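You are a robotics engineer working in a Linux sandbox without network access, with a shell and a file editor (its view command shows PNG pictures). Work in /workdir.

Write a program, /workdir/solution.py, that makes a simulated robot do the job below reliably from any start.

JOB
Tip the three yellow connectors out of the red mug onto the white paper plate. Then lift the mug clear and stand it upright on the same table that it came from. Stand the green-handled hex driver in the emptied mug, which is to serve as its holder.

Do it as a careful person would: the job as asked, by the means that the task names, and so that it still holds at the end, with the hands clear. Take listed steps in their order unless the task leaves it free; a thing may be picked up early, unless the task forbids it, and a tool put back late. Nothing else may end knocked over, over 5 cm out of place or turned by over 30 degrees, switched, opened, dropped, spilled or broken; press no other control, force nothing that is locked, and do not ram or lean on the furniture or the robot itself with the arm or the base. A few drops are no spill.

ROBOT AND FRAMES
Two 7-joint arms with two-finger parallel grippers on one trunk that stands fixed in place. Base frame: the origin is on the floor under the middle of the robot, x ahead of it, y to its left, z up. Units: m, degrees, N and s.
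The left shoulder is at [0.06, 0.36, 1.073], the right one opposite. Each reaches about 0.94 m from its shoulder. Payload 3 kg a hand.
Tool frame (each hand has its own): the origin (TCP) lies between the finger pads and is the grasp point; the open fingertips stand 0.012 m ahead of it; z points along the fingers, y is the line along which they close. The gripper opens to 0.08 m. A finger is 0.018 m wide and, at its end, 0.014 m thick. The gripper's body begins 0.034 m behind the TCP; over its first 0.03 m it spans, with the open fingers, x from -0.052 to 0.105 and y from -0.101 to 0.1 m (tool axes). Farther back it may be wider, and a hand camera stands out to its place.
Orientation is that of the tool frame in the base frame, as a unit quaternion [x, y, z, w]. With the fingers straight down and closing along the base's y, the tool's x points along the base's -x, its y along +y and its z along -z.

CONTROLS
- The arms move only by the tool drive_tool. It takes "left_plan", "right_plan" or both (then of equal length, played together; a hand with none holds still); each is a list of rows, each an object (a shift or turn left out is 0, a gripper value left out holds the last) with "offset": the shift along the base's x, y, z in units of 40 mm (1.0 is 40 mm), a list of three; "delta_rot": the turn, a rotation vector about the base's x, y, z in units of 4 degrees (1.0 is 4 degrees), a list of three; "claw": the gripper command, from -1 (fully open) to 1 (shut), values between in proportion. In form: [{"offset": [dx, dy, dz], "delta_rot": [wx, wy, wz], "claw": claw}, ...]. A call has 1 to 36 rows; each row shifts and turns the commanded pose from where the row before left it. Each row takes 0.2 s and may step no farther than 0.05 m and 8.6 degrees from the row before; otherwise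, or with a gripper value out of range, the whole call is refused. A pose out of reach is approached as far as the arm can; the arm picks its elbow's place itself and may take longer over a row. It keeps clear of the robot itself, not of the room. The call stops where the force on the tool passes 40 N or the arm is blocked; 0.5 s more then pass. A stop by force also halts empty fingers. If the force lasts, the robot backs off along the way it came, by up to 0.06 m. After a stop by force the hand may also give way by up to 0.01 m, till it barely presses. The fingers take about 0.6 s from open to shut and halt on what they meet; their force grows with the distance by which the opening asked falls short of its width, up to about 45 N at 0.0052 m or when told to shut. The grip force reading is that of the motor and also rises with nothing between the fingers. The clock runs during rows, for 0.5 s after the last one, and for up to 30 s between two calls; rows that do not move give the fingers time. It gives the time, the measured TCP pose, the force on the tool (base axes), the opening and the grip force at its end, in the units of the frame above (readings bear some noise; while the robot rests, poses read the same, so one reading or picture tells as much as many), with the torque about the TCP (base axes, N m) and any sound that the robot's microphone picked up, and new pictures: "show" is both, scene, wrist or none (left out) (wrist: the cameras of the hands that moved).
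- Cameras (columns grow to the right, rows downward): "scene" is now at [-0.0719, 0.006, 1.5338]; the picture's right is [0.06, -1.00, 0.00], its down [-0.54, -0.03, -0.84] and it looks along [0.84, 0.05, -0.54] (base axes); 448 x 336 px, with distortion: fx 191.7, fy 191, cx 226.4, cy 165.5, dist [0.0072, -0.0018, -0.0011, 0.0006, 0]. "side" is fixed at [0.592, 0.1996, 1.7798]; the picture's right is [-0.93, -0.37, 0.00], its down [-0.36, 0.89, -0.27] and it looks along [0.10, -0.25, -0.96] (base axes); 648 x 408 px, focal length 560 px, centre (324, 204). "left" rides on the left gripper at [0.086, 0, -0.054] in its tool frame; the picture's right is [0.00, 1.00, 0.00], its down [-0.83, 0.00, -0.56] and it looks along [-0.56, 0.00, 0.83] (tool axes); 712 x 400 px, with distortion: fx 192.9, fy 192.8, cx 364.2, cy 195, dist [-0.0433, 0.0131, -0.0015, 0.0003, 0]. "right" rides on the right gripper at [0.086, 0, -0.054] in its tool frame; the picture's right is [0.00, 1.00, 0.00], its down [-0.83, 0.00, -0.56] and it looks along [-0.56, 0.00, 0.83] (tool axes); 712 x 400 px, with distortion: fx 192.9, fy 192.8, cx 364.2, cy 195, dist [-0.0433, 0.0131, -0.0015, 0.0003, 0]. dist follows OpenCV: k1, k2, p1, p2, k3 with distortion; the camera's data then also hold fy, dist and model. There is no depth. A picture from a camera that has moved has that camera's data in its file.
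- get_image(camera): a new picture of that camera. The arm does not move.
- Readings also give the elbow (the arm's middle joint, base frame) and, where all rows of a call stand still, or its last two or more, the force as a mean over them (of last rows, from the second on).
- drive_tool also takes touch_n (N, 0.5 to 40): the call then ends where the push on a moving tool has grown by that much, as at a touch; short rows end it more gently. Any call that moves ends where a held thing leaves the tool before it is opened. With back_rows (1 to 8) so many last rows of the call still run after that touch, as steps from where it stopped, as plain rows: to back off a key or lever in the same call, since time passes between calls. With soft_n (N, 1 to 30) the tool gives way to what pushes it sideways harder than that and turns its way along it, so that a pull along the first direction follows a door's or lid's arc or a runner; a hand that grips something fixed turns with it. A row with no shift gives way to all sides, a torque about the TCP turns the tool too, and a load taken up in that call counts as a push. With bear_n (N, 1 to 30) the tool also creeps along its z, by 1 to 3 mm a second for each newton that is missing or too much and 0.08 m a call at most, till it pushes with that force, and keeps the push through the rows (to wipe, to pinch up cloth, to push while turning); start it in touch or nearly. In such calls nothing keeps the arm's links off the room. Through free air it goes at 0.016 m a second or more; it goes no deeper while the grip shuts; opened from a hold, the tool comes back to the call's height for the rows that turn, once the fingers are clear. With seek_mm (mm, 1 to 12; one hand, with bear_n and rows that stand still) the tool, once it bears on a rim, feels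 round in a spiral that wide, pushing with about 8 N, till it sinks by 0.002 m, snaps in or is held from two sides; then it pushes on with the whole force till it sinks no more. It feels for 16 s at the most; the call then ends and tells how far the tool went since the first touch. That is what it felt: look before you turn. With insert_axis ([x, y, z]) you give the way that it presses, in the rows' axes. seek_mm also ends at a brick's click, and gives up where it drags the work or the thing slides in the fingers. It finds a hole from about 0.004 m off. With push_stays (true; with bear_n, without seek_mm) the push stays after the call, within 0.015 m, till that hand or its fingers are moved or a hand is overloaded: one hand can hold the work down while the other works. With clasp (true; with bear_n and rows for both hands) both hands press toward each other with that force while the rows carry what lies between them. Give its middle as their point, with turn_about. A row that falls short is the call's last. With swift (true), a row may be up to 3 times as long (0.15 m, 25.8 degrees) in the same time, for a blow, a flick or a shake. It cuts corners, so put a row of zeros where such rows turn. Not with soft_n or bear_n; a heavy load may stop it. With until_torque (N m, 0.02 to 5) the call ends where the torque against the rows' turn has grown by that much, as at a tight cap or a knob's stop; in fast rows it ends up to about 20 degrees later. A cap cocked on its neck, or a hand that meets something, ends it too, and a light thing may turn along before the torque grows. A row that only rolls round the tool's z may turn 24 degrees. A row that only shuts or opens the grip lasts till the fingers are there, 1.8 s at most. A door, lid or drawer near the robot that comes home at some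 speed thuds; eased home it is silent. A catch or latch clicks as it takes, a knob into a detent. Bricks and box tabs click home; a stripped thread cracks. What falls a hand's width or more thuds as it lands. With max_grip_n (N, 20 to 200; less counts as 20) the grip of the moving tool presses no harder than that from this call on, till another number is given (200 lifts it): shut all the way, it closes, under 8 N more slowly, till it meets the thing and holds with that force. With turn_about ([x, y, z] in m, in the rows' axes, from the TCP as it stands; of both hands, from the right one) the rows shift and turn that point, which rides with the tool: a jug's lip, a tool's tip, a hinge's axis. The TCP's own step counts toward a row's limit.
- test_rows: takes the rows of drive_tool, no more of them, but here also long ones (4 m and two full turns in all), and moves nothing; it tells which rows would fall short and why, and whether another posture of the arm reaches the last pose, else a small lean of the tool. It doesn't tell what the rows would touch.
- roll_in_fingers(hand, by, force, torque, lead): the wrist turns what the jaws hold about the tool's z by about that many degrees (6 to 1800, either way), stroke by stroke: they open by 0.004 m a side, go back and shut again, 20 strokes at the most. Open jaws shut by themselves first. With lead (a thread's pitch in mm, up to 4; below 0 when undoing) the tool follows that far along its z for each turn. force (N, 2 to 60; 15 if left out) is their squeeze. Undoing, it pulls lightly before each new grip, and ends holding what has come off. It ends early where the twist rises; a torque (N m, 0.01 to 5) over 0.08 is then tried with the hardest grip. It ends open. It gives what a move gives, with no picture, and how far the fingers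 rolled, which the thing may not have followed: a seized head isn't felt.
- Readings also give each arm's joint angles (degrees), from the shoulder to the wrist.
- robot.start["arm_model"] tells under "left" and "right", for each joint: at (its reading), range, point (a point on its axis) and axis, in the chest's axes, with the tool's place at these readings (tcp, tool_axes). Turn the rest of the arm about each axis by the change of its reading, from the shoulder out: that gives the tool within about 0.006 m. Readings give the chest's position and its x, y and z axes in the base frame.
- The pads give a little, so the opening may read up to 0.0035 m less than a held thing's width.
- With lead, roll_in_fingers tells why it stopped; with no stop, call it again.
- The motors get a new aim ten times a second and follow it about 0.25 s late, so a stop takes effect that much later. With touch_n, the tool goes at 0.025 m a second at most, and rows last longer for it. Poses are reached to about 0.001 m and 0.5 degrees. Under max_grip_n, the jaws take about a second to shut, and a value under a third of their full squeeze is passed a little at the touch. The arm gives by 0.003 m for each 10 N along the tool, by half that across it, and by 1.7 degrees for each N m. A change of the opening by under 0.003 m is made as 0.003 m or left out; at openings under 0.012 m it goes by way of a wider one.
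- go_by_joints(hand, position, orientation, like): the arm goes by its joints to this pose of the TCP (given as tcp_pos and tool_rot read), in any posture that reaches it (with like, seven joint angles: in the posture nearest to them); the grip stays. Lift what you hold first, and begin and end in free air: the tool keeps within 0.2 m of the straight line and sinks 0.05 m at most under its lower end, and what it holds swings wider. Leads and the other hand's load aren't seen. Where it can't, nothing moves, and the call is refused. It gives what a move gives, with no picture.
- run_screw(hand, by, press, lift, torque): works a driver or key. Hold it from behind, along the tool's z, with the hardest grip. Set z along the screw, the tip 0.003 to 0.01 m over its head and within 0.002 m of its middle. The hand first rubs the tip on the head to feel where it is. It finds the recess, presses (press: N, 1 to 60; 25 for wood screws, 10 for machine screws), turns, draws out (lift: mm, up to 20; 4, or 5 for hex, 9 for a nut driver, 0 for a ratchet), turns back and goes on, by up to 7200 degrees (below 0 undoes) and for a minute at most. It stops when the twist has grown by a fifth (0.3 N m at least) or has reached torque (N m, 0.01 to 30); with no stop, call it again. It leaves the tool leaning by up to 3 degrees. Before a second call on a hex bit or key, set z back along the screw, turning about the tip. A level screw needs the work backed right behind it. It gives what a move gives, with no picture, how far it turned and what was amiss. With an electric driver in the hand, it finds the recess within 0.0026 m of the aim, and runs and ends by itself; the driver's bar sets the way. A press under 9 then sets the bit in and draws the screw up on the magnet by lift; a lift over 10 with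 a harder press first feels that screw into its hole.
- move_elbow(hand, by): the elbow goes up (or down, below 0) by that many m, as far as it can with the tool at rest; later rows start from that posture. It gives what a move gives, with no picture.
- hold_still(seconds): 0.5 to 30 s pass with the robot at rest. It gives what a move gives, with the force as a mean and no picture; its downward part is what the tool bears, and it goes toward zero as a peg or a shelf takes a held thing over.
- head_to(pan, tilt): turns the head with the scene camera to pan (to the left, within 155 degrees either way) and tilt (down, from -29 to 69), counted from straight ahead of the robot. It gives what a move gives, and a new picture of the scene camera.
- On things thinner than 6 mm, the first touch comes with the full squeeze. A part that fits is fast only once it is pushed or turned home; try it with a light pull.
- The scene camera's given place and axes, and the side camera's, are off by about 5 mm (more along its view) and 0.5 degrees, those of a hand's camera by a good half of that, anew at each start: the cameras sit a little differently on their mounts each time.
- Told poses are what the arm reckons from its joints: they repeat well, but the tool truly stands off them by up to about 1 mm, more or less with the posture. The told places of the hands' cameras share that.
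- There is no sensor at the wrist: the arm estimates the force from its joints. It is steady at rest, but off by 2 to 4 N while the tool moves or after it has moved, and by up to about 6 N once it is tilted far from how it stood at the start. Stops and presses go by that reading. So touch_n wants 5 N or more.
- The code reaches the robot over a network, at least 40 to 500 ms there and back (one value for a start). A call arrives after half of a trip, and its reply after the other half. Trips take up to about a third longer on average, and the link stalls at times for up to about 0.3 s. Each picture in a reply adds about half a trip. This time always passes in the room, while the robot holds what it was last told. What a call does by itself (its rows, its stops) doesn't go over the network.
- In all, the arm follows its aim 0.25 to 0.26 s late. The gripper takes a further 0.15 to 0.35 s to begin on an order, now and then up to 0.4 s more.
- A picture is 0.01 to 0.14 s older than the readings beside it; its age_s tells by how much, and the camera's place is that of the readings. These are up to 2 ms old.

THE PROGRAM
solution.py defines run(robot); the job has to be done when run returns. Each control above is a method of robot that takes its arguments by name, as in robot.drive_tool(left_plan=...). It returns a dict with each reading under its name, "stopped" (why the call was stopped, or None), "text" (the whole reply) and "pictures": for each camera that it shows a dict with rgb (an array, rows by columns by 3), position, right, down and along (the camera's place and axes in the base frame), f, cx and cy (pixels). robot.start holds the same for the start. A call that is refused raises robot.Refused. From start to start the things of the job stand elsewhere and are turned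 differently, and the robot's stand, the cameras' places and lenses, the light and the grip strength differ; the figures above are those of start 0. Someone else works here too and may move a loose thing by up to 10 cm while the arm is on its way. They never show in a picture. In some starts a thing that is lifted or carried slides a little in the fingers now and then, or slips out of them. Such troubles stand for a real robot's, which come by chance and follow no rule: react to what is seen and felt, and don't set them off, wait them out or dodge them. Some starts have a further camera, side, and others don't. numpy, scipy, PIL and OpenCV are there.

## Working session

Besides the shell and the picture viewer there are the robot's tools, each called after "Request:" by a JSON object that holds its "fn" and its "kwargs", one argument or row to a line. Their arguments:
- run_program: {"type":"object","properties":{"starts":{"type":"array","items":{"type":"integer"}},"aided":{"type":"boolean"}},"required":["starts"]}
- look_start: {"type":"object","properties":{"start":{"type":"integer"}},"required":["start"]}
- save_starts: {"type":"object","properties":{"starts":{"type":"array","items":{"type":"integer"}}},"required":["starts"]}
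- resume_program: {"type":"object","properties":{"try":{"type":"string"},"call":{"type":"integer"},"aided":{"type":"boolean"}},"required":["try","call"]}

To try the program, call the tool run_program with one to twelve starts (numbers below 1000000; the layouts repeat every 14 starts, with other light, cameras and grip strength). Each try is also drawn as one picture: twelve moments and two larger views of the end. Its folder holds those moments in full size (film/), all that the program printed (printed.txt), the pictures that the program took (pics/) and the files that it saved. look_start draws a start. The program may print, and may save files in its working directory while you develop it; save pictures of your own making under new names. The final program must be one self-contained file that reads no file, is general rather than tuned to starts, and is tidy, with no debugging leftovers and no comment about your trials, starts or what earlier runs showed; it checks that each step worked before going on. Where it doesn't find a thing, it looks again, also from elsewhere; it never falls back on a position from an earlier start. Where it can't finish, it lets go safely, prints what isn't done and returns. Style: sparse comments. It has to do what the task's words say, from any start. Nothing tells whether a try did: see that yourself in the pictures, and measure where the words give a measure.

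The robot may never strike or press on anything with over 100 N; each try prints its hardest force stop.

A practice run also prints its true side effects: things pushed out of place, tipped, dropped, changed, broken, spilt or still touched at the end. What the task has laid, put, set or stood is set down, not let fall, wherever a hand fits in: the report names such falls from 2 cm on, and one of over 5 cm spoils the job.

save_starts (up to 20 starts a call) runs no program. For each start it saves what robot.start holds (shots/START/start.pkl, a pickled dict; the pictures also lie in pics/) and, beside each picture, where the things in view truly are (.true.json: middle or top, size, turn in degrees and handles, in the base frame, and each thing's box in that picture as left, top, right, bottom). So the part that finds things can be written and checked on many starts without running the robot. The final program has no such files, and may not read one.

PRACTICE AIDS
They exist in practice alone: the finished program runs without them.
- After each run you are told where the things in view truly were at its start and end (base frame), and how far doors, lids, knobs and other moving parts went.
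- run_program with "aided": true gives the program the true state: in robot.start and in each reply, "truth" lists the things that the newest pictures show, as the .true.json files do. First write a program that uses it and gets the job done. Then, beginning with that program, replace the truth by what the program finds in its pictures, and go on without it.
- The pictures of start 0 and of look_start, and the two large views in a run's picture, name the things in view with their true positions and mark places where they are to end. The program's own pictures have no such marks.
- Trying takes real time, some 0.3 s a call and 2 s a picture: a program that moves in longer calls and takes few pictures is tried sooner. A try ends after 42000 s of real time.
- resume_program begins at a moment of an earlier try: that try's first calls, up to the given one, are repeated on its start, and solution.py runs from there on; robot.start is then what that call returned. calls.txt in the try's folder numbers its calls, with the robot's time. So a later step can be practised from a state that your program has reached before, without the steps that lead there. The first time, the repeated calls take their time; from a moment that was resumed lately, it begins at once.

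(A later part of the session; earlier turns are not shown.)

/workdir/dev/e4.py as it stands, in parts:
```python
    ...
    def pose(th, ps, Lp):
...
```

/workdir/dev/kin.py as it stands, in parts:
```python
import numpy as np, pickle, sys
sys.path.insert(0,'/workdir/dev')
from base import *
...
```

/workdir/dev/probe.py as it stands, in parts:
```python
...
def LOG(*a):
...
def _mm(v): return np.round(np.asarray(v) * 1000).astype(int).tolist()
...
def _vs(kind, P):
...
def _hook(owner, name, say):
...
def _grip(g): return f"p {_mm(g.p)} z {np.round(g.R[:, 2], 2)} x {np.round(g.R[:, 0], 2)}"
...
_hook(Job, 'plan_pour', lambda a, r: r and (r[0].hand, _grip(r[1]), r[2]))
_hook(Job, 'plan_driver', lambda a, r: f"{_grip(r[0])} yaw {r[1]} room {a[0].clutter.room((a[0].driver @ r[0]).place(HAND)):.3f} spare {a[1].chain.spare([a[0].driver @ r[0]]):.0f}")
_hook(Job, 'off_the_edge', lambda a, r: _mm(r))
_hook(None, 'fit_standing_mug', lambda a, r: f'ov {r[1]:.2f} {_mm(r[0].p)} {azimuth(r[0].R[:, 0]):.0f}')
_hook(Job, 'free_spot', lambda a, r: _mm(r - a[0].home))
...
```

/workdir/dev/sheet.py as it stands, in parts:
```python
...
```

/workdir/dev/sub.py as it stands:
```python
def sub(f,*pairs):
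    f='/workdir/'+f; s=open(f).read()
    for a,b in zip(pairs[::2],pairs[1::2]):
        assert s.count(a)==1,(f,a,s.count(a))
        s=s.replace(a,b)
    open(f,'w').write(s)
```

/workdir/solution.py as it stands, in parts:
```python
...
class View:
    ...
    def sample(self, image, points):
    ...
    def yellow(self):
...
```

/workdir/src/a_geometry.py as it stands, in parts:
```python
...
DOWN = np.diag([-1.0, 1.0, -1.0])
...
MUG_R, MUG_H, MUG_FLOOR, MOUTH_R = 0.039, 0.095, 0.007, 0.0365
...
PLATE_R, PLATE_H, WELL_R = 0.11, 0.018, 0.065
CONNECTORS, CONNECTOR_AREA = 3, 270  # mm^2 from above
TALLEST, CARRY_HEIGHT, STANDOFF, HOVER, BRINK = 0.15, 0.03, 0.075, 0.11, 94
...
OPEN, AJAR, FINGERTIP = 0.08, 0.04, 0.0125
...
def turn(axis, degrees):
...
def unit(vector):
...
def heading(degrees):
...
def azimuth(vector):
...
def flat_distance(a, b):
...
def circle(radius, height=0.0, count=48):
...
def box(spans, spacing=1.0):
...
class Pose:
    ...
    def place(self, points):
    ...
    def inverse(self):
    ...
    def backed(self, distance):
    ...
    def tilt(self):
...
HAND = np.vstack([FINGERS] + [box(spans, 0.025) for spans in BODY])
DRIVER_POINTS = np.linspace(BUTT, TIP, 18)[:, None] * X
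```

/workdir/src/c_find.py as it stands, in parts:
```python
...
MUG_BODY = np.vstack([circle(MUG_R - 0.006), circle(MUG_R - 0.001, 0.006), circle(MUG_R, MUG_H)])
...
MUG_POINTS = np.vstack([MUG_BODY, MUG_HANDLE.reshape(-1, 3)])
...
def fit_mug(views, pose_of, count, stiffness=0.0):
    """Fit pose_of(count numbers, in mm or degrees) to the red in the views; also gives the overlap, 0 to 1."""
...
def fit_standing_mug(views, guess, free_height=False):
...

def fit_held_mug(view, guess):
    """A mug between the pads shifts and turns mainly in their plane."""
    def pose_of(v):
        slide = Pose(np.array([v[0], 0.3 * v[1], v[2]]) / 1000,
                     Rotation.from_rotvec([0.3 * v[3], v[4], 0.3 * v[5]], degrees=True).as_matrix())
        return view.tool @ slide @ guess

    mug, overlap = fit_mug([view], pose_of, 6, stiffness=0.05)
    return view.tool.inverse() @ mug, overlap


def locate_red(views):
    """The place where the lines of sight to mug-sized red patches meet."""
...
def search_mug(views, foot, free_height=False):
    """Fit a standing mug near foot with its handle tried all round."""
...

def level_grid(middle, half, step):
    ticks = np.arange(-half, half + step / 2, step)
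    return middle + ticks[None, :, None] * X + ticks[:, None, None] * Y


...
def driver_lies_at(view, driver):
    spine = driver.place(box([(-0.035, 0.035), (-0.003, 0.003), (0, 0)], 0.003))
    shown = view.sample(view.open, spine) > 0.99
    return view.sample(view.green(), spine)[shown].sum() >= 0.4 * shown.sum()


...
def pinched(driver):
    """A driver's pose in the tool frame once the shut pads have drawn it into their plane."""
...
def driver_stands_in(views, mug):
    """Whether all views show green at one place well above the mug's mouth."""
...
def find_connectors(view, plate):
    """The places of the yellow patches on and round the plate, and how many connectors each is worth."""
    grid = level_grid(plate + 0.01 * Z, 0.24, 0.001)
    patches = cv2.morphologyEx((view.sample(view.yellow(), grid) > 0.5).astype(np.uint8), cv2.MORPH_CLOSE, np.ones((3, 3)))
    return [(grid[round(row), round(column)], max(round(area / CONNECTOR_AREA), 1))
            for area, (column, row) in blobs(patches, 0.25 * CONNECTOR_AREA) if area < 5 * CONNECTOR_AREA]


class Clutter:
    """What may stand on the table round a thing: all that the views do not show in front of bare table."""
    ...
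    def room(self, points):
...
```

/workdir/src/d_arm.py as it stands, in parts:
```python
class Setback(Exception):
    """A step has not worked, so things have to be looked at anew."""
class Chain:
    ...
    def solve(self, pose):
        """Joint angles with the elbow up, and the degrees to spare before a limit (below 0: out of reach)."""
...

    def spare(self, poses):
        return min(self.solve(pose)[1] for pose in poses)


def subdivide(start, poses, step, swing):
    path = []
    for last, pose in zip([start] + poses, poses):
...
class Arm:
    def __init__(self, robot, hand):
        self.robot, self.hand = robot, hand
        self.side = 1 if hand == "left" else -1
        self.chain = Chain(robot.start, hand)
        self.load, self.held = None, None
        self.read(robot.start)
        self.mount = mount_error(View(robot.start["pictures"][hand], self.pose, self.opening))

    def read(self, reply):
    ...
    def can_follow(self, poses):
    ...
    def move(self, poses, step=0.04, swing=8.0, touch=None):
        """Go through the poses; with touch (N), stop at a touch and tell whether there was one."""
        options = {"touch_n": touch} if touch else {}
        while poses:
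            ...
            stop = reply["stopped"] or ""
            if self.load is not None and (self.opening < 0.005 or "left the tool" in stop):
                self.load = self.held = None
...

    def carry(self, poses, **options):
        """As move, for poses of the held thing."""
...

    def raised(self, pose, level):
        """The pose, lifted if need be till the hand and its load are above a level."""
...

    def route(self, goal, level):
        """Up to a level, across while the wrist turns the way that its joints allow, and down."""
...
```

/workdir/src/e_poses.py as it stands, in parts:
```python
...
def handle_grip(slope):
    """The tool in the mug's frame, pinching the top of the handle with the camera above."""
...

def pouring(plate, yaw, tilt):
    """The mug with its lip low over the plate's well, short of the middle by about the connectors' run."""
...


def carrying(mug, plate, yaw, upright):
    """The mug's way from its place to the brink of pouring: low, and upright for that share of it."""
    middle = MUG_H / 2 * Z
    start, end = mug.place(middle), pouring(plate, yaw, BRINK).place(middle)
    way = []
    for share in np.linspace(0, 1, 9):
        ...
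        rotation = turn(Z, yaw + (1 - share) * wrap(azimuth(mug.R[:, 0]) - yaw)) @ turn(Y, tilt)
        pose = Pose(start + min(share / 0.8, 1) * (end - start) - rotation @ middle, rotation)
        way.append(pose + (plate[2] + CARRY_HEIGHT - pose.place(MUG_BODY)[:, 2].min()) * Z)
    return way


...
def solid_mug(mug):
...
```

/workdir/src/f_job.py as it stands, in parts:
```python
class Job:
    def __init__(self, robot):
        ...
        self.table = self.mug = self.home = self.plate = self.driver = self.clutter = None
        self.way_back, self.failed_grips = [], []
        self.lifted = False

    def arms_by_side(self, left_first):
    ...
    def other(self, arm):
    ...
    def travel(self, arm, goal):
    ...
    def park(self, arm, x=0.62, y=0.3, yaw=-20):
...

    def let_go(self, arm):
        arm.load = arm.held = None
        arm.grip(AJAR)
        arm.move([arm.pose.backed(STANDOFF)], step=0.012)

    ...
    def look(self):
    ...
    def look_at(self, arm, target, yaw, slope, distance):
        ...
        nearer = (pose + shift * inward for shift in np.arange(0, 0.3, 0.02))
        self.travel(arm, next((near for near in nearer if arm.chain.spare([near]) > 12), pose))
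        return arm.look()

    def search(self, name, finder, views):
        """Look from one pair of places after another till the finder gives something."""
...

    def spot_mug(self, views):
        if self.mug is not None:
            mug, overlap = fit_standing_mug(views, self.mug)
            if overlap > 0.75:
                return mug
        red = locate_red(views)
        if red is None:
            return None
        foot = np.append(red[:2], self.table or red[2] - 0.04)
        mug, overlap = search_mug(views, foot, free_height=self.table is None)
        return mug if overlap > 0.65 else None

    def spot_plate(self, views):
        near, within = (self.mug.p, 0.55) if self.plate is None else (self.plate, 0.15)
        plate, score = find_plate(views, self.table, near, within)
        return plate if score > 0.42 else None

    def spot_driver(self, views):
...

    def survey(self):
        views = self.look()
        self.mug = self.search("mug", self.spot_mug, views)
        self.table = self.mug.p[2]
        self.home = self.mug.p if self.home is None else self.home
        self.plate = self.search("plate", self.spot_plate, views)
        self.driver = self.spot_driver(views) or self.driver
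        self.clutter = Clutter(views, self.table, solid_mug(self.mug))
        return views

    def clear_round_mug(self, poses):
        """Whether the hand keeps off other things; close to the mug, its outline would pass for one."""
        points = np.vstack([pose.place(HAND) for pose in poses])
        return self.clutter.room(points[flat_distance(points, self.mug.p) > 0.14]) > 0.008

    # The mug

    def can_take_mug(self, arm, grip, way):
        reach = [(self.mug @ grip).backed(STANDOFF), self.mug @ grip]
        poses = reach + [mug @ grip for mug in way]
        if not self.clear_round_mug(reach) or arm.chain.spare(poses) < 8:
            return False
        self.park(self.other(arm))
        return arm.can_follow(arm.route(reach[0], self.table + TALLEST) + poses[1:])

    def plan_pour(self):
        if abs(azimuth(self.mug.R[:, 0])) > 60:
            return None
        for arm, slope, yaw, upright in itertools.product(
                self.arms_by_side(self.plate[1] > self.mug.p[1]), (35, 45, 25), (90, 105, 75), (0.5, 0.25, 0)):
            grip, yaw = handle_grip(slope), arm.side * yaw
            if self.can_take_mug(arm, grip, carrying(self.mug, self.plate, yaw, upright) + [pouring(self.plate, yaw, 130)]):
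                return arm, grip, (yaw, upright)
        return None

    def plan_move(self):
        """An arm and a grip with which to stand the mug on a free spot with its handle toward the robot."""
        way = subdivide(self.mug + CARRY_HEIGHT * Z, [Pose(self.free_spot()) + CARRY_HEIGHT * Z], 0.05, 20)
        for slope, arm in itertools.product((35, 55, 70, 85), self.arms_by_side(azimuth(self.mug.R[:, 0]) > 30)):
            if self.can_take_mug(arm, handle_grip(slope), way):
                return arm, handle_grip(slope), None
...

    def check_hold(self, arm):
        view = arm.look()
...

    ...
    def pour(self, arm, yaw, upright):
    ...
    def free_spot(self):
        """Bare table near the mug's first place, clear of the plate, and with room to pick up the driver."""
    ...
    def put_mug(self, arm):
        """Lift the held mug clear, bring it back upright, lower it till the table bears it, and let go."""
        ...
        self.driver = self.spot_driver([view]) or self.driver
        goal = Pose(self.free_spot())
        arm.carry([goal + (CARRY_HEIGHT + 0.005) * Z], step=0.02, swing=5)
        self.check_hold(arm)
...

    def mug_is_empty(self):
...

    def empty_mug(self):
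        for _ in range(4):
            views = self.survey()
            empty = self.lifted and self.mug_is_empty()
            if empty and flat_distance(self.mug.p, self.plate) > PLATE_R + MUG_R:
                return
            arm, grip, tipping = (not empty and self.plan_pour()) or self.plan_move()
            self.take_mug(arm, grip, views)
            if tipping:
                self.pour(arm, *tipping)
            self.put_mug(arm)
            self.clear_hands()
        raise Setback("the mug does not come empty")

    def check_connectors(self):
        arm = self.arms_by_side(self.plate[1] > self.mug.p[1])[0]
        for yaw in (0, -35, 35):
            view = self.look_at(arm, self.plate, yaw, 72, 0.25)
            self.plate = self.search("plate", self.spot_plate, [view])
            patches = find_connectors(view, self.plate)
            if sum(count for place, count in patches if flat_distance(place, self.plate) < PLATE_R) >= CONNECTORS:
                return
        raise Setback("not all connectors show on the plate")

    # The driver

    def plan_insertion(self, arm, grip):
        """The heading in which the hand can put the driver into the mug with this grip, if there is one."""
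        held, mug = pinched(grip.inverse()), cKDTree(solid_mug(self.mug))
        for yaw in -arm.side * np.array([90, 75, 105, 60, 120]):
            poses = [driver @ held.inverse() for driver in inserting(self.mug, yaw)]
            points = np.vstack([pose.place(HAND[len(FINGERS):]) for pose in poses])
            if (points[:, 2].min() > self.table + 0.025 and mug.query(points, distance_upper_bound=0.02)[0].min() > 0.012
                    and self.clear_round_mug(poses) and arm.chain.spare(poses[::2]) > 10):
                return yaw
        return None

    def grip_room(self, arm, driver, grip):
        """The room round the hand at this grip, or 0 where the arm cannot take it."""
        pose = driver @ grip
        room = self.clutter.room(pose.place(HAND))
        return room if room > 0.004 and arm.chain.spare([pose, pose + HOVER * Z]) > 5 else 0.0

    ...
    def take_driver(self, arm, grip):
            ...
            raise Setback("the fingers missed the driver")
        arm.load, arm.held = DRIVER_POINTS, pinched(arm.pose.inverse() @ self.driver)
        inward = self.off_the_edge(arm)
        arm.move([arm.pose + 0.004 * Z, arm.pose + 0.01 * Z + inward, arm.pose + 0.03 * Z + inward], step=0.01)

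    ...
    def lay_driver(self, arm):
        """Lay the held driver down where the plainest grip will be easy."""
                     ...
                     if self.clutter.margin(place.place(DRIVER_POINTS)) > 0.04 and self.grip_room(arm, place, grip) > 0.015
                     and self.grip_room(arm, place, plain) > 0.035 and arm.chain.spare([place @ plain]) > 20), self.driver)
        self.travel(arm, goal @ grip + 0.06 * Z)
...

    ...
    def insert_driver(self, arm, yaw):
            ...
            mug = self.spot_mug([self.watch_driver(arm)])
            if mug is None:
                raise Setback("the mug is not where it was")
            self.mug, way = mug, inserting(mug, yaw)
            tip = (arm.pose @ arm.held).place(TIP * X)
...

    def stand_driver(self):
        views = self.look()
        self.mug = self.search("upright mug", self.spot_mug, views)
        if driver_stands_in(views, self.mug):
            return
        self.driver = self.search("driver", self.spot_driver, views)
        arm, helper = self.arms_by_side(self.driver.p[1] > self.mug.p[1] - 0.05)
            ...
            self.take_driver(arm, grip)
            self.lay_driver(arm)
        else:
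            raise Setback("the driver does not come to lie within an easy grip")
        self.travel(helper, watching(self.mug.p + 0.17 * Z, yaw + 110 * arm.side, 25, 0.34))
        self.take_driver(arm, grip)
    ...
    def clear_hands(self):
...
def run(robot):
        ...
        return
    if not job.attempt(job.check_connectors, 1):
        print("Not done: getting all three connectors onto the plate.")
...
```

```bash
cd /workdir/dev; cp -r ../src /workdir/dev/src_v1; cat > /tmp/ed4.py <<'EOF'
import sys,re; sys.path.insert(0,'/workdir/dev')
from sub import sub
sub('src/c_find.py',
'''box([(-0.035, 0.035), (-0.003, 0.003), (0, 0)], 0.003))''','''box([(-0.035, 0.035), (-0.008, 0.008), (0, 0)], 0.002))''',
'''>= 0.4 * shown.sum()''','''>= 0.25 * shown.sum()''',
'''def fit_held_mug(view, guess):''','''def fit_fallen_mug(views, guess):
    def pose_of(v):
        return guess @ MUG_MIDDLE @ Pose(v[:3] / 1000, turn(v[3:], 1.5)) @ MUG_MIDDLE.inverse()

    return fit_mug(views, pose_of, 6, stiffness=0.03)


def refit_mug(views, mug, free_height=False):
    return fit_fallen_mug(views, mug) if mug.tilt() > 1 else fit_standing_mug(views, mug, free_height)


def fit_held_mug(view, guess):''',
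'''def level_grid(''','''def search_fallen_mug(views, foot):
    """Fit a mug near foot that lies on its side, whichever way, or leans."""
    attitudes = [turn(Z, yaw) @ turn(Y, 90) @ turn(Z, roll) for yaw in range(0, 360, 45) for roll in (-110, 110)]
    guesses = [Pose(foot + 0.045 * Z, attitude) @ MUG_MIDDLE.inverse()
               for attitude in attitudes + [turn(Z, yaw) for yaw in (0, 120, 240)]]
    mug, _ = max((fit_fallen_mug(views, guess) for guess in guesses), key=lambda fit: fit[1])
    return fit_fallen_mug(views, mug)


def level_grid(''',
'''    patches = cv2.morphologyEx((view.sample(view.yellow(), grid) > 0.5).astype(np.uint8), cv2.MORPH_CLOSE, np.ones((3, 3)))
''','''    patches = (view.sample(view.yellow(), grid) > 0.5).astype(np.uint8)
    patches = cv2.morphologyEx(patches, cv2.MORPH_CLOSE, np.ones((3, 3)))
    patches = cv2.morphologyEx(patches, cv2.MORPH_OPEN, np.ones((5, 5)))
''')
sub('src/a_geometry.py','''DRIVER_POINTS =''','''MUG_MIDDLE = Pose(MUG_H / 2 * Z)
CONNECTOR_POINTS = box([(-0.008, 0.008), (-0.008, 0.008), (0, 0.008)])
DRIVER_POINTS =''')
sub('src/d_arm.py',
'''            if self.load is not None and (self.opening < 0.005 or "left the tool" in stop):''',
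'''            if self.load is not None and (self.opening < self.width / 3 or "left the tool" in stop):''',
'''        self.load, self.held = None, None
''','''        self.load = self.held = self.width = None
''',
'''    def raised(self''','''    def hold(self, load, held):
        self.load, self.held, self.width = load, held, self.opening

    def raised(self''',
'''        return min(self.solve(pose)[1] for pose in poses)
''','''        return min(self.solve(pose)[1] for pose in poses)

    def reaches(self, poses, spare):
        return all(self.solve(pose)[1] > spare for pose in poses)
''')
sub('src/e_poses.py','''def pouring(''','''def rim_grips():
    """Tool poses in the mug's frame with a finger on either side of its wall, the plainest first."""
    return [Pose((MUG_R - 0.002) * heading(angle) + (MUG_H - 0.013) * Z,
                 turn(Z, angle) @ turn(X, slant) @ turn(Z, flip) @ DOWN)
            for slant, angle, flip in itertools.product(
                (0, 25, -25, 38, -38), sorted(range(-130, 131, 10), key=abs), (90, -90))]


def above(mug, table):
    return mug + (table + CARRY_HEIGHT - mug.place(MUG_POINTS)[:, 2].min()) * Z


def leaning(mug, table):
    """The mug's way, just clear of the table, from upright to its present tilt."""
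    axis, middle = unit(np.cross(mug.R[:, 2], Z) + 1e-9 * X), (mug @ MUG_MIDDLE).p
    return [above(Pose(middle, turn(axis, share * mug.tilt()) @ mug.R) @ MUG_MIDDLE.inverse(), table)
            for share in np.linspace(1, 0, 7)]


def pouring(''',
'''    middle = MUG_H / 2 * Z
    start, end = mug.place(middle), pouring(plate, yaw, BRINK).place(middle)
''','''    start, end = (mug @ MUG_MIDDLE).p, (pouring(plate, yaw, BRINK) @ MUG_MIDDLE).p
''',
'''        pose = Pose(start + min(share / 0.8, 1) * (end - start) - rotation @ middle, rotation)
        way.append(pose + (plate[2] + CARRY_HEIGHT - pose.place(MUG_BODY)[:, 2].min()) * Z)
''','''        middle = Pose(start + min(share / 0.8, 1) * (end - start), rotation)
        way.append(above(middle @ MUG_MIDDLE.inverse(), plate[2]))
''')
s=open('/workdir/src/f_job.py').read()
a=s.index('    def spot_mug('); b=s.index('    def spot_plate(')
s=s[:a]+'''    def spot_mug(self, views):
        if self.mug is not None:
            mug, overlap = refit_mug(views, self.mug)
            if overlap > 0.78 and mug.tilt() < 1:
                return mug
        red = locate_red(views)
        if red is None:
            return None
        foot = np.append(red[:2], self.table or red[2] - 0.04)
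        mug, overlap = search_mug(views, foot, free_height=self.table is None)
        if overlap < 0.78 and self.lifted:
            fallen, better = search_fallen_mug(views, foot)
            if better > overlap + 0.03 and fallen.tilt() > 8:
                mug, overlap = fallen, better
        return mug if overlap > 0.65 else None

'''+s[b:]
a=s.index('    def survey('); b=s.index('    def check_hold(')
s=s[:a]+'''    def survey(self):
        views = self.look()
        self.mug = self.search("mug", self.spot_mug, views)
        if not self.lifted:
            self.table, self.home = self.mug.p[2], self.mug.p
        self.plate = self.search("plate", self.spot_plate, views)
        self.driver = self.spot_driver(views) or self.driver
        self.clutter = Clutter(views, self.table, solid_mug(self.mug))
        return views

    def clear_round_mug(self, poses):
        """Whether the hand keeps off other things; close to the mug, its outline would pass for one."""
        points = np.vstack([pose.place(HAND) for pose in poses])
        return self.clutter.room(points[flat_distance(points, (self.mug @ MUG_MIDDLE).p) > 0.14]) > 0.008

    # The mug

    def can_take_mug(self, arm, grip, way):
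        reach = [(self.mug @ grip).backed(STANDOFF), self.mug @ grip]
        poses = reach + [mug @ grip for mug in way]
        if not (arm.chain.reaches(poses, 8) and self.clear_round_mug(reach)):
            return False
        self.park(self.other(arm))
        return arm.can_follow(arm.route(reach[0], self.table + TALLEST) + poses[1:])

    def plan_pour(self):
        if abs(azimuth(self.mug.R[:, 0])) > 60:
            return None
        for arm, slope, yaw, upright in itertools.product(
                self.arms_by_side(self.plate[1] > self.mug.p[1]), (35, 45, 25), (90, 105, 75), (0.5, 0.25, 0)):
            grip, yaw = handle_grip(slope), arm.side * yaw
            way = carrying(self.mug, self.plate, yaw, upright) + [pouring(self.plate, yaw, 130)]
            if self.can_take_mug(arm, grip, way):
                return arm, grip, yaw, upright
        return None

    def plan_move(self):
        """An arm, a grip and a heading for standing the mug on a free spot, best with its handle toward the robot."""
        rising, spot = leaning(self.mug, self.table)[::-2], self.free_spot() + CARRY_HEIGHT * Z
        grips = [grip for grip in rim_grips() if (self.mug @ grip).place(HAND)[:, 2].min() > self.table + 0.02]
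        for facing in (0, 40, -40, 80, -80, 120, -120, 180):
            way = rising + subdivide(rising[-1], [Pose(spot, turn(Z, facing))], 0.1, 20)
            for grip, arm in itertools.product(grips, self.arms_by_side(self.mug.p[1] > 0)):
                if self.can_take_mug(arm, grip, way):
                    return arm, grip, facing
        raise Setback("no arm can get at the mug")

    def sight_mug(self, arm, grip, tolerance):
        view = arm.look()
        mug, overlap = refit_mug([view], self.mug, free_height=True)
        if overlap < 0.5 or np.linalg.norm(mug.place(grip.p) - self.mug.place(grip.p)) > tolerance:
            raise Setback("the mug is not where it was")
        self.mug = mug
        return view

    def take_mug(self, arm, grip, views, facing=0):
        arm.grip(AJAR)
        self.travel(arm, (self.mug @ grip).backed(STANDOFF))
        view = self.sight_mug(arm, grip, 0.03)
        if not self.lifted:
            self.table = self.plate[2] = self.mug.p[2]
        self.clutter = Clutter(views + [view], self.table, solid_mug(self.mug))
        arm.move([(self.mug @ grip).backed(STANDOFF)], step=0.02)
        for gap in (0.05, 0.03, 0):
            if arm.move([(self.mug @ grip).backed(gap)], step=0.01, touch=8):
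                raise Setback("the fingers met something on their way to the mug")
            self.sight_mug(arm, grip, 0.01)
        arm.grip(0)
        if not 0.001 < arm.opening < 0.018:
            arm.grip(AJAR)
            raise Setback("the fingers missed the mug")
        arm.hold(MUG_POINTS, arm.pose.inverse() @ self.mug)
        self.lifted, self.facing, self.way_back = True, facing, leaning(self.mug, self.table)
        arm.carry(self.way_back[-1:], step=0.008)

'''+s[b:]
a=s.index('    def empty_mug('); b=s.index('    # The driver')
s=s[:a]+'''    def empty_mug(self):
        for _ in range(5):
            views = self.survey()
            settled = self.mug.tilt() < 1 and flat_distance(self.mug.p, self.plate) > PLATE_R + MUG_R - 0.008
            if settled and self.lifted and self.mug_is_empty():
                return
            plan = settled and self.plan_pour()
            if plan:
                arm, grip, yaw, upright = plan
                self.take_mug(arm, grip, views)
                self.pour(arm, yaw, upright)
            else:
                arm, grip, facing = self.plan_move()
                self.take_mug(arm, grip, views, facing)
            self.put_mug(arm)
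            self.clear_hands()
        raise Setback("the mug does not come empty")

    # The connectors

    def check_connectors(self):
        """Count them on the plate, and bring back any that has come to lie beside it."""
        arm, views = self.arms_by_side(self.plate[1] > self.mug.p[1])[0], []
        for yaw, distance in ((0, 0.25), (-50, 0.3), (50, 0.3), (0, 0.35), (-50, 0.3), (50, 0.3), (0, 0.25)):
            views = views[-2:] + [self.look_at(arm, self.plate, yaw, 72, distance)]
            self.plate = self.search("plate", self.spot_plate, views[-1:])
            patches = find_connectors(views[-1], self.plate)
            self.plated = [place for place, count in patches if flat_distance(place, self.plate) < PLATE_R
                           for _ in range(count)]
            if len(self.plated) >= CONNECTORS:
                return
            strays = [place for place, _ in patches if flat_distance(place, self.plate) >= PLATE_R]
            if strays and len(views) > 1:
                self.take_connector(arm, min(strays, key=lambda place: flat_distance(place, self.plate)), views)
                self.lay_connector(arm)
                views = []
        raise Setback("not all connectors show on the plate")

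    def take_connector(self, arm, place, views):
        rim = self.plate + circle(PLATE_R, PLATE_H, 120)
        clutter = Clutter(views, self.table, place[None], np.vstack([solid_mug(self.mug), rim]))
        grips = [Pose(np.append(place[:2], self.table + FINGERTIP), turn(Z, yaw) @ turn(Y, lean) @ DOWN)
                 for lean in (0, 20, -20) for yaw in range(-180, 180, 15)]
        goal = max((grip for grip in grips if arm.chain.reaches([grip, grip + 0.15 * Z], 10)),
                   key=lambda grip: min(clutter.room(grip.place(HAND)), 0.025) - grip.R[2, 2] / 20, default=None)
        if goal is None or clutter.room(goal.place(HAND)) < 0.004:
            raise Setback("the hand cannot get at a stray connector")
        arm.grip(AJAR)
        self.travel(arm, goal + 0.06 * Z)
        seen = [place for place, _ in find_connectors(arm.look(), np.append(goal.p[:2], self.table))
                if flat_distance(place, goal.p) < 0.015]
        if not seen:
            raise Setback("the stray connector is not where it was")
        goal.p[:2] = seen[0][:2]
        if arm.move([goal + 0.06 * Z, goal + 0.01 * Z], step=0.01, touch=8):
            raise Setback("the hand met something above the connector")
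        arm.move([goal + -0.005 * Z], step=0.002, touch=5)
        arm.grip(0)
        if not 0.005 < arm.opening < 0.025:
            arm.grip(AJAR)
            raise Setback("the fingers missed the connector")
        arm.hold(CONNECTOR_POINTS, arm.pose.inverse() @ Pose(np.append(goal.p[:2], self.table)))
        arm.move([arm.pose + 0.03 * Z], step=0.01)

    def lay_connector(self, arm):
        spots = np.vstack([self.plate, self.plate + circle(WELL_R - 0.025, 0, 12)])
        spot = max(spots, key=lambda spot: min((flat_distance(spot, place) for place in self.plated), default=0))
        goal = Pose(spot + 0.004 * Z) @ arm.held.inverse()
        self.travel(arm, goal + 0.025 * Z)
        arm.move([goal + -0.005 * Z], step=0.003, touch=5)
        self.let_go(arm, arm.opening + 0.008)

'''+s[b:]
open('/workdir/src/f_job.py','w').write(s)
sub('src/f_job.py',
'''        self.way_back, self.failed_grips = [], []
        self.lifted = False
''','''        self.way_back, self.plated, self.failed_grips = [], [], []
        self.lifted, self.facing = False, 0
''',
'''    def let_go(self, arm):
        arm.load = arm.held = None
        arm.grip(AJAR)
''','''    def let_go(self, arm, opening=AJAR):
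        arm.load = arm.held = None
        arm.grip(opening)
''',
'''        goal = Pose(self.free_spot())
''','''        goal = Pose(self.free_spot(), turn(Z, self.facing))
''',
'''        arm.load, arm.held = DRIVER_POINTS, pinched(arm.pose.inverse() @ self.driver)
''','''        arm.hold(DRIVER_POINTS, pinched(arm.pose.inverse() @ self.driver))
''',
'''        self.mug = self.search("upright mug", self.spot_mug, views)
        if driver_stands_in(views, self.mug):
            return
''','''        self.mug = self.search("mug", self.spot_mug, views)
        if self.mug.tilt() > 1:
            self.empty_mug()
        elif driver_stands_in(views, self.mug):
            return
''',
'''        self.mug = self.search("upright mug", self.spot_mug, views)
        if not driver_stands_in(views, self.mug):''','''        self.mug = self.search("mug", self.spot_mug, views)
        if self.mug.tilt() > 1 or not driver_stands_in(views, self.mug):''',
'''            if mug is None:
                raise Setback("the mug is not where it was")
            self.mug, way''','''            if mug is None or mug.tilt() > 1:
                raise Setback("the mug is not where it was")
            self.mug, way''',
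'''                self.lay_driver(arm)
            elif self.table''','''                self.lay_driver(arm)
            elif arm.load is CONNECTOR_POINTS:
                self.lay_connector(arm)
            elif self.table''',
'''job.check_connectors, 1)''','''job.check_connectors, 4)''')
s=open('/workdir/src/f_job.py').read()
s=s.replace('arm.chain.spare([near]) > 12','arm.chain.reaches([near], 12)').replace('arm.chain.spare(poses[::2]) > 10','arm.chain.reaches(poses[::2], 10)').replace('arm.chain.spare([pose, pose + HOVER * Z]) > 5','arm.chain.reaches([pose, pose + HOVER * Z], 5)').replace('arm.chain.spare([place @ plain]) > 20','arm.chain.reaches([place @ plain], 20)')
assert 'spare(' not in s
open('/workdir/src/f_job.py','w').write(s)
sub('src/d_arm.py','''    def spare(self, poses):
        return min(self.solve(pose)[1] for pose in poses)

''','')
sub('dev/probe.py',"a[1].chain.spare([a[0].driver @ r[0]])","a[1].chain.solve(a[0].driver @ r[0])[1]",
"_hook(None, 'fit_standing_mug', lambda a, r: f'ov {r[1]:.2f} {_mm(r[0].p)} {azimuth(r[0].R[:, 0]):.0f}')",
"""for _n in ('refit_mug', 'search_mug', 'search_fallen_mug'): _hook(None, _n, lambda a, r: f'ov {r[1]:.2f} ' + _vs('mug', r[0]))
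_hook(Job, 'plan_move', lambda a, r: (r[0].hand, _grip(r[1]), r[2]))
_hook(Job, 'take_connector', lambda a, r: a[1].opening)""")
EOF
python3 /tmp/ed4.py; cat > drop.py <<'EOF'

# ---- dev: emulate a slip-out at a chosen tilt ----
_carry, _D = Arm.carry, {}
def _dcarry(self, poses, **o):
    if self.load is MUG_POINTS and 'done' not in _D:
        if 'at' not in _D:
            rng = np.random.default_rng(int(self.robot.start['left_tcp_pos'][2] * 1e4) + SEED)
            _D['at'], _D['back'], _D['peak'] = rng.choice(DROPS), False, 0
            LOG('will drop at', _D['at'])
        path = subdivide(self.pose @ self.held, poses, 0.02, 5)
        for i, p in enumerate(path):
            t = p.tilt(); _D['peak'] = max(_D['peak'], t)
            if (_D['at'] > 0 and t >= _D['at']) or (_D['at'] < 0 and _D['peak'] > 110 and t <= -_D['at']):
                _carry(self, path[:i + 1], **o); _D['done'] = 1
                self.grip(0.024); self.robot.hold_still(seconds=1.0); self.grip(0)
                LOG('DROPPED', t, self.opening)
                self.load = self.held = None
                raise Setback('it slipped out of the fingers (emulated)')
    return _carry(self, poses, **o)
Arm.carry = _dcarry
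SEED, DROPS = 0, [25, 45, 65, 90, 108, 118, -90, -50]
EOF
cat > ../build.sh <<'EOF'
#!/bin/bash
cd /workdir; cat src/*.py > solution.py; for x in "$@"; do cat dev/$x.py >> solution.py; done; python3 -m py_compile solution.py && wc -l solution.py; rm -rf __pycache__
EOF
../build.sh probe drop
```

```text
1283 solution.py
```

Request:
{"fn": "run_program", "kwargs": {
  "starts": [0,1,4,5,6,9],
  "aided": true
}}

```text
start 0: the program ran to its end; ended at 399 s after 195 calls; force stops 0; side effects: tea mug tipped; connector on the floor; connector on the floor; connector on the floor; paper plate was pushed out of place; tea mug was dropped, not set down; picture: runs/014_start0/film.png
truly, at the start (base frame, m): mug middle [0.692, 0.07, 0.787], turned 180.0 degrees; paper plate middle [0.712, -0.14, 0.749], turned -76.0 degrees; power connector middle [0.696, 0.062, 0.751], turned 0.0 degrees; power connector middle [0.724, 0.062, 0.751], turned 0.0 degrees; power connector middle [0.71, 0.085, 0.751], turned 0.0 degrees; second window-side table top top [0.975, 0.413, 0.74], turned -88.0 degrees; hex driver middle [0.811, 0.21, 0.748], turned -59.0 degrees
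truly, at the end (base frame, m): mug middle [0.625, 0.367, 0.031], turned -38.0 degrees; paper plate middle [0.714, -0.365, 0.749], turned -49.0 degrees; power connector middle [0.464, -0.377, 0.004], turned 55.0 degrees; power connector middle [0.707, -0.157, 0.004], turned 54.0 degrees; power connector middle [0.303, -0.202, 0.004], turned 20.0 degrees; second window-side table top top [0.975, 0.413, 0.74], turned -88.0 degrees; hex driver middle [0.811, 0.21, 0.748], turned -59.0 degrees; slim can middle [0.832, 0.566, 0.807], turned 55.0 degrees
Setback: it slipped out of the fingers (emulated)
Setback: the mug is not to be seen
Setback: the mug is not to be seen
Setback: the mug is not to be seen
Setback: the mug is not to be seen
Setback: the mug is not to be seen
Setback: the mug is not to be seen
Setback: the mug is not to be seen
Not done: emptying the mug and standing it down, and standing the driver in it.

start 1: the program ran to its end; ended at 170 s after 116 calls; force stops 0; side effects: tea mug tipped; paper plate was pushed out of place; picture: runs/014_start1/film.png
truly, at the start (base frame, m): mug middle [0.642, -0.03, 0.787], turned 180.0 degrees; paper plate middle [0.735, -0.366, 0.749], turned 95.0 degrees; power connector middle [0.646, -0.038, 0.751], turned 0.0 degrees; power connector middle [0.674, -0.038, 0.751], turned 0.0 degrees; power connector middle [0.66, -0.015, 0.751], turned 0.0 degrees; second window-side table top top [0.925, 0.313, 0.74], turned -88.0 degrees; hex driver middle [0.762, 0.095, 0.748], turned 143.0 degrees
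truly, at the end (base frame, m): mug middle [0.561, -0.467, 0.769], turned 140.0 degrees; paper plate middle [0.758, -0.452, 0.749], turned 107.0 degrees; power connector middle [0.596, -0.453, 0.753], turned 139.0 degrees; power connector middle [0.61, -0.462, 0.763], turned -39.0 degrees; power connector middle [0.582, -0.443, 0.76], turned 140.0 degrees; second window-side table top top [0.925, 0.313, 0.74], turned -88.0 degrees; hex driver middle [0.762, 0.095, 0.748], turned 143.0 degrees; slim can middle [0.782, 0.466, 0.807], turned 55.0 degrees; slim can middle [0.876, 0.541, 0.807], turned 13.0 degrees
Setback: it slipped out of the fingers (emulated)
Setback: the mug is not where it was
Setback: the mug is not where it was
Setback: the mug is not where it was
Setback: the mug is not where it was
Setback: the mug is not where it was
Setback: no arm can get at the mug
Setback: no arm can get at the mug
Not done: emptying the mug and standing it down, and standing the driver in it.

start 4: the program ran to its end; ended at 93 s after 52 calls; force stops 0; side effects: tea mug tipped; tea mug was dropped, not set down; picture: runs/014_start4/film.png
truly, at the start (base frame, m): mug middle [0.642, 0.02, 0.787], turned 180.0 degrees; paper plate middle [0.669, -0.264, 0.749], turned 69.0 degrees; power connector middle [0.646, 0.012, 0.751], turned 0.0 degrees; power connector middle [0.674, 0.012, 0.751], turned 0.0 degrees; power connector middle [0.66, 0.035, 0.751], turned 0.0 degrees; second window-side table top top [0.925, 0.363, 0.74], turned -88.0 degrees; hex driver middle [0.659, 0.316, 0.748], turned -4.0 degrees; slim can middle [0.782, 0.516, 0.807], turned 55.0 degrees
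truly, at the end (base frame, m): mug middle [0.631, -0.021, 0.771], turned -173.0 degrees; paper plate middle [0.659, -0.279, 0.749], turned 65.0 degrees; power connector middle [0.671, -0.224, 0.749], turned -109.0 degrees; power connector middle [0.659, -0.207, 0.754], turned 13.0 degrees; power connector middle [0.622, -0.224, 0.752], turned 103.0 degrees; second window-side table top top [0.925, 0.363, 0.74], turned -88.0 degrees; hex driver middle [0.659, 0.316, 0.748], turned -4.0 degrees; slim can middle [0.782, 0.516, 0.807], turned 55.0 degrees
Setback: it slipped out of the fingers (emulated)
Setback: no arm can get at the mug
Setback: no arm can get at the mug
Setback: no arm can get at the mug
Setback: no arm can get at the mug
Setback: no arm can get at the mug
Setback: no arm can get at the mug
Setback: no arm can get at the mug
Not done: emptying the mug and standing it down, and standing the driver in it.

start 5: the program ran to its end; ended at 305 s after 195 calls; force stops 0; side effects: tea mug tipped; paper plate was pushed out of place; picture: runs/014_start5/film.png
truly, at the start (base frame, m): mug middle [0.642, -0.03, 0.787], turned 180.0 degrees; paper plate middle [0.669, -0.229, 0.749], turned 95.0 degrees; power connector middle [0.646, -0.038, 0.751], turned 0.0 degrees; power connector middle [0.674, -0.038, 0.751], turned 0.0 degrees; power connector middle [0.66, -0.015, 0.751], turned 0.0 degrees; second window-side table top top [0.925, 0.313, 0.74], turned -88.0 degrees; hex driver middle [0.621, 0.374, 0.748], turned -4.0 degrees
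truly, at the end (base frame, m): mug middle [0.776, -0.154, 0.771], turned 6.0 degrees; paper plate middle [0.688, -0.43, 0.749], turned 100.0 degrees; power connector middle [0.758, -0.138, 0.749], turned -174.0 degrees; power connector middle [0.738, -0.127, 0.762], turned 176.0 degrees; power connector middle [0.756, -0.121, 0.753], turned -172.0 degrees; second window-side table top top [0.925, 0.313, 0.74], turned -88.0 degrees; hex driver middle [0.621, 0.374, 0.748], turned -4.0 degrees; slim can middle [0.782, 0.466, 0.807], turned 55.0 degrees; slim can middle [0.876, 0.541, 0.807], turned 13.0 degrees
Setback: it slipped out of the fingers (emulated)
Setback: the plate is not to be seen
Setback: the plate is not to be seen
Setback: the plate is not to be seen
Setback: the plate is not to be seen
Setback: the plate is not to be seen
Setback: the plate is not to be seen
Setback: the plate is not to be seen
Not done: emptying the mug and standing it down, and standing the driver in it.

start 6: the program ran to its end; ended at 82 s after 46 calls; force stops 0; side effects: tea mug tipped; picture: runs/014_start6/film.png
truly, at the start (base frame, m): mug middle [0.642, 0.02, 0.787], turned 180.0 degrees; paper plate middle [0.685, -0.198, 0.749], turned 99.0 degrees; power connector middle [0.646, 0.012, 0.751], turned 0.0 degrees; power connector middle [0.674, 0.012, 0.751], turned 0.0 degrees; power connector middle [0.66, 0.035, 0.751], turned 0.0 degrees; second window-side table top top [0.925, 0.363, 0.74], turned -88.0 degrees; hex driver middle [0.608, 0.324, 0.748], turned -62.0 degrees; slim can middle [0.782, 0.516, 0.807], turned 55.0 degrees
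truly, at the end (base frame, m): mug middle [0.786, 0.016, 0.771], turned 91.0 degrees; paper plate middle [0.687, -0.206, 0.749], turned 101.0 degrees; power connector middle [0.71, -0.178, 0.749], turned 73.0 degrees; power connector middle [0.693, -0.174, 0.753], turned -88.0 degrees; power connector middle [0.656, -0.205, 0.753], turned -2.0 degrees; second window-side table top top [0.925, 0.363, 0.74], turned -88.0 degrees; hex driver middle [0.608, 0.324, 0.748], turned -62.0 degrees; slim can middle [0.782, 0.516, 0.807], turned 55.0 degrees
Setback: it slipped out of the fingers (emulated)
Setback: no arm can get at the mug
Setback: no arm can get at the mug
Setback: no arm can get at the mug
Setback: no arm can get at the mug
Setback: no arm can get at the mug
Setback: no arm can get at the mug
Setback: no arm can get at the mug
Not done: emptying the mug and standing it down, and standing the driver in it.

start 9: the program ran to its end; ended at 341 s after 200 calls; force stops 0; side effects: tea mug tipped; tea mug was dropped, not set down; picture: runs/014_start9/film.png
truly, at the start (base frame, m): mug middle [0.642, 0.07, 0.787], turned 180.0 degrees; paper plate middle [0.662, -0.206, 0.749], turned 4.0 degrees; power connector middle [0.646, 0.062, 0.751], turned 0.0 degrees; power connector middle [0.674, 0.062, 0.751], turned 0.0 degrees; power connector middle [0.66, 0.085, 0.751], turned 0.0 degrees; second window-side table top top [0.925, 0.413, 0.74], turned -88.0 degrees; hex driver middle [0.79, 0.397, 0.748], turned 42.0 degrees
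truly, at the end (base frame, m): mug middle [0.511, -0.556, 0.031], turned -100.0 degrees; paper plate middle [0.667, -0.236, 0.749], turned 9.0 degrees; power connector middle [0.626, -0.193, 0.749], turned -128.0 degrees; power connector middle [0.652, -0.193, 0.749], turned 107.0 degrees; power connector middle [0.652, -0.175, 0.753], turned 140.0 degrees; second window-side table top top [0.925, 0.413, 0.74], turned -88.0 degrees; hex driver middle [0.79, 0.397, 0.748], turned 42.0 degrees; slim can middle [0.782, 0.566, 0.807], turned 55.0 degrees
Setback: it slipped out of the fingers (emulated)
Setback: the mug is not to be seen
Setback: the mug is not to be seen
Setback: the mug is not to be seen
Setback: the mug is not to be seen
Setback: the mug is not to be seen
Setback: the mug is not to be seen
Setback: the mug is not to be seen
Not done: emptying the mug and standing it down, and standing the driver in it.
```

```bash
cd /workdir; for s in 0 1 4 5 6 9; do echo == $s; grep -A9 "DROPPED" runs/014_start$s/log.txt | cut -c1-170; done; python3 dev/sheet.py view/a.png 3 0.7 $(for s in 0 1 4 5 6 9; do ls runs/014_start$s/pics/*right.png | python3 -c "
import sys; L=sys.stdin.read().split(); import re
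n=int(re.search(r'c(\d+) DROPPED',open('runs/014_start$s/log.txt').read()).group(1))
L=[f for f in L if int(f.split('/')[-1][:3])>n+6]; print(L[0])"; done)
```

```text
== 0
37s c25 DROPPED 66.3280249572948 0.0
37s c25 pour SETBACK it slipped out of the fingers (emulated)
37s c25 empty_mug SETBACK it slipped out of the fingers (emulated)
42s c27 clear_hands done 
42s c29 refit_mug ov 0.00 [712, 72, 740] yaw 2 tilt 0 | err [68, -296, 757] true yaw -38.0 tilt 89 
42s c29 search_mug ov 0.09 [617, 342, 737] yaw 2 tilt 0 | err [-27, -25, 754] true yaw -38.0 tilt 89 
42s c29 search_fallen_mug ov 0.13 [636, 361, 668] yaw 2 tilt 19 | err [-17, -18, 678] true yaw -38.0 tilt 89 (5.0)
42s c29 spot_mug None (5.5)
51s c33 refit_mug ov 0.00 [709, 72, 740] yaw 6 tilt 0 | err [65, -297, 757] true yaw -38.0 tilt 89 
51s c33 search_mug ov 0.00 [579, 476, 737] yaw 52 tilt 0 | err [-58, 94, 754] true yaw -38.0 tilt 89 (1.0)
== 1
35s c25 DROPPED 90.09042783282301 0.0
35s c25 pour SETBACK it slipped out of the fingers (emulated)
35s c25 empty_mug SETBACK it slipped out of the fingers (emulated)
40s c27 clear_hands done 
40s c29 refit_mug ov 0.00 [678, -17, 741] yaw 6 tilt 0 | err [28, 273, 18] true yaw 178.0 tilt 89 
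40s c29 search_mug ov 0.32 [650, -322, 737] yaw -72 tilt 0 | err [13, -12, 14] true yaw 178.0 tilt 89 
40s c29 search_fallen_mug ov 0.82 [646, -344, 779] yaw 0 tilt 94 | err [-2, -5, -2] true yaw 178.0 tilt 89 (4.0)
40s c29 spot_mug [646, -344, 779] yaw 0 tilt 94 | err [-2, -5, -2] true yaw 178.0 tilt 89 (4.7)
40s c29 find_plate [741, -438, 737] err [-2, 0] score 0.62 
40s c29 spot_driver [785, 76, 746] yaw 142 tilt -0 | err [-3, 1, -2] true yaw 143.0 tilt 0 
== 4
53s c36 DROPPED 47.000000000000135 0.0
53s c36 put_mug SETBACK it slipped out of the fingers (emulated)
53s c36 empty_mug SETBACK it slipped out of the fingers (emulated)
58s c38 clear_hands done 
58s c40 refit_mug ov 0.33 [652, -23, 741] yaw -22 tilt 0 | err [3, 5, 18] true yaw -173.0 tilt 89 
58s c40 search_mug ov 0.34 [646, -37, 737] yaw -55 tilt 0 | err [5, 0, 14] true yaw -173.0 tilt 89 
58s c40 search_fallen_mug ov 0.76 [647, -66, 783] yaw 7 tilt 91 | err [-6, 0, 2] true yaw -173.0 tilt 89 (4.1)
58s c40 spot_mug [647, -66, 783] yaw 7 tilt 91 | err [-6, 0, 2] true yaw -173.0 tilt 89 (4.7)
58s c40 find_plate [655, -283, 737] err [-4, -4] score 0.57 
58s c40 spot_driver [624, 316, 746] yaw -5 tilt -0 | err [-1, -3, -2] true yaw -4.0 tilt 0 
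== 5
38s c25 DROPPED 90.09039804509877 0.0
38s c25 pour SETBACK it slipped out of the fingers (emulated)
38s c25 empty_mug SETBACK it slipped out of the fingers (emulated)
44s c27 clear_hands done 
44s c29 refit_mug ov 0.00 [673, -33, 741] yaw 3 tilt 0 | err [-122, 120, 17] true yaw 6.0 tilt 89 
44s c29 search_mug ov 0.46 [771, -147, 737] yaw 54 tilt 0 | err [-16, -9, 14] true yaw 6.0 tilt 89 
44s c29 search_fallen_mug ov 0.80 [763, -206, 782] yaw -176 tilt 93 | err [0, -3, 1] true yaw 6.0 tilt 89 (3.4)
44s c29 spot_mug [763, -206, 782] yaw -176 tilt 93 | err [0, -3, 1] true yaw 6.0 tilt 89 (4.0)
44s c29 find_plate [686, -379, 737] err [-2, 51] score 0.34 
52s c33 find_plate [682, -379, 737] err [-6, 51] score 0.37 
== 6
43s c29 DROPPED 111.00000000000007 0.0
43s c29 pour SETBACK it slipped out of the fingers (emulated)
43s c29 empty_mug SETBACK it slipped out of the fingers (emulated)
50s c32 clear_hands done 
50s c34 refit_mug ov 0.00 [661, 20, 741] yaw 8 tilt 0 | err [-144, 2, 18] true yaw 91.0 tilt 89 
50s c34 search_mug ov 0.67 [796, 1, 738] yaw 179 tilt 0 | err [29, -15, 14] true yaw 91.0 tilt 89 
50s c34 search_fallen_mug ov 0.87 [836, 1, 779] yaw -88 tilt 94 | err [2, 0, -2] true yaw 91.0 tilt 89 (3.5)
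50s c34 spot_mug [836, 1, 779] yaw -88 tilt 94 | err [2, 0, -2] true yaw 91.0 tilt 89 (4.0)
50s c34 find_plate [686, -204, 738] err [-1, 2] score 0.63 
50s c34 spot_driver [594, 354, 746] yaw -63 tilt -0 | err [1, 0, -2] true yaw -62.0 tilt 0 
== 9
40s c29 DROPPED 111.0 0.0
40s c29 pour SETBACK it slipped out of the fingers (emulated)
40s c29 empty_mug SETBACK it slipped out of the fingers (emulated)
47s c32 clear_hands done 
47s c34 refit_mug ov 0.00 [658, 69, 740] yaw -7 tilt 0 | err [128, 627, 756] true yaw -100.0 tilt 89 
47s c34 search_mug ov 0.00 [467, -620, 739] yaw -115 tilt 0 | err [-36, -47, 755] true yaw -100.0 tilt 89 
47s c34 search_fallen_mug ov 0.00 [462, -580, 855] yaw -45 tilt 112 | err [-16, -2, 792] true yaw -100.0 tilt 89 (3.6)
47s c34 spot_mug None (4.1)
55s c38 refit_mug ov 0.00 [659, 71, 740] yaw 1 tilt 0 | err [129, 626, 756] true yaw -100.0 tilt 89 
55s c38 search_mug ov 0.00 [546, -509, 739] yaw 12 tilt 0 | err [16, 43, 755] true yaw -100.0 tilt 89 
```

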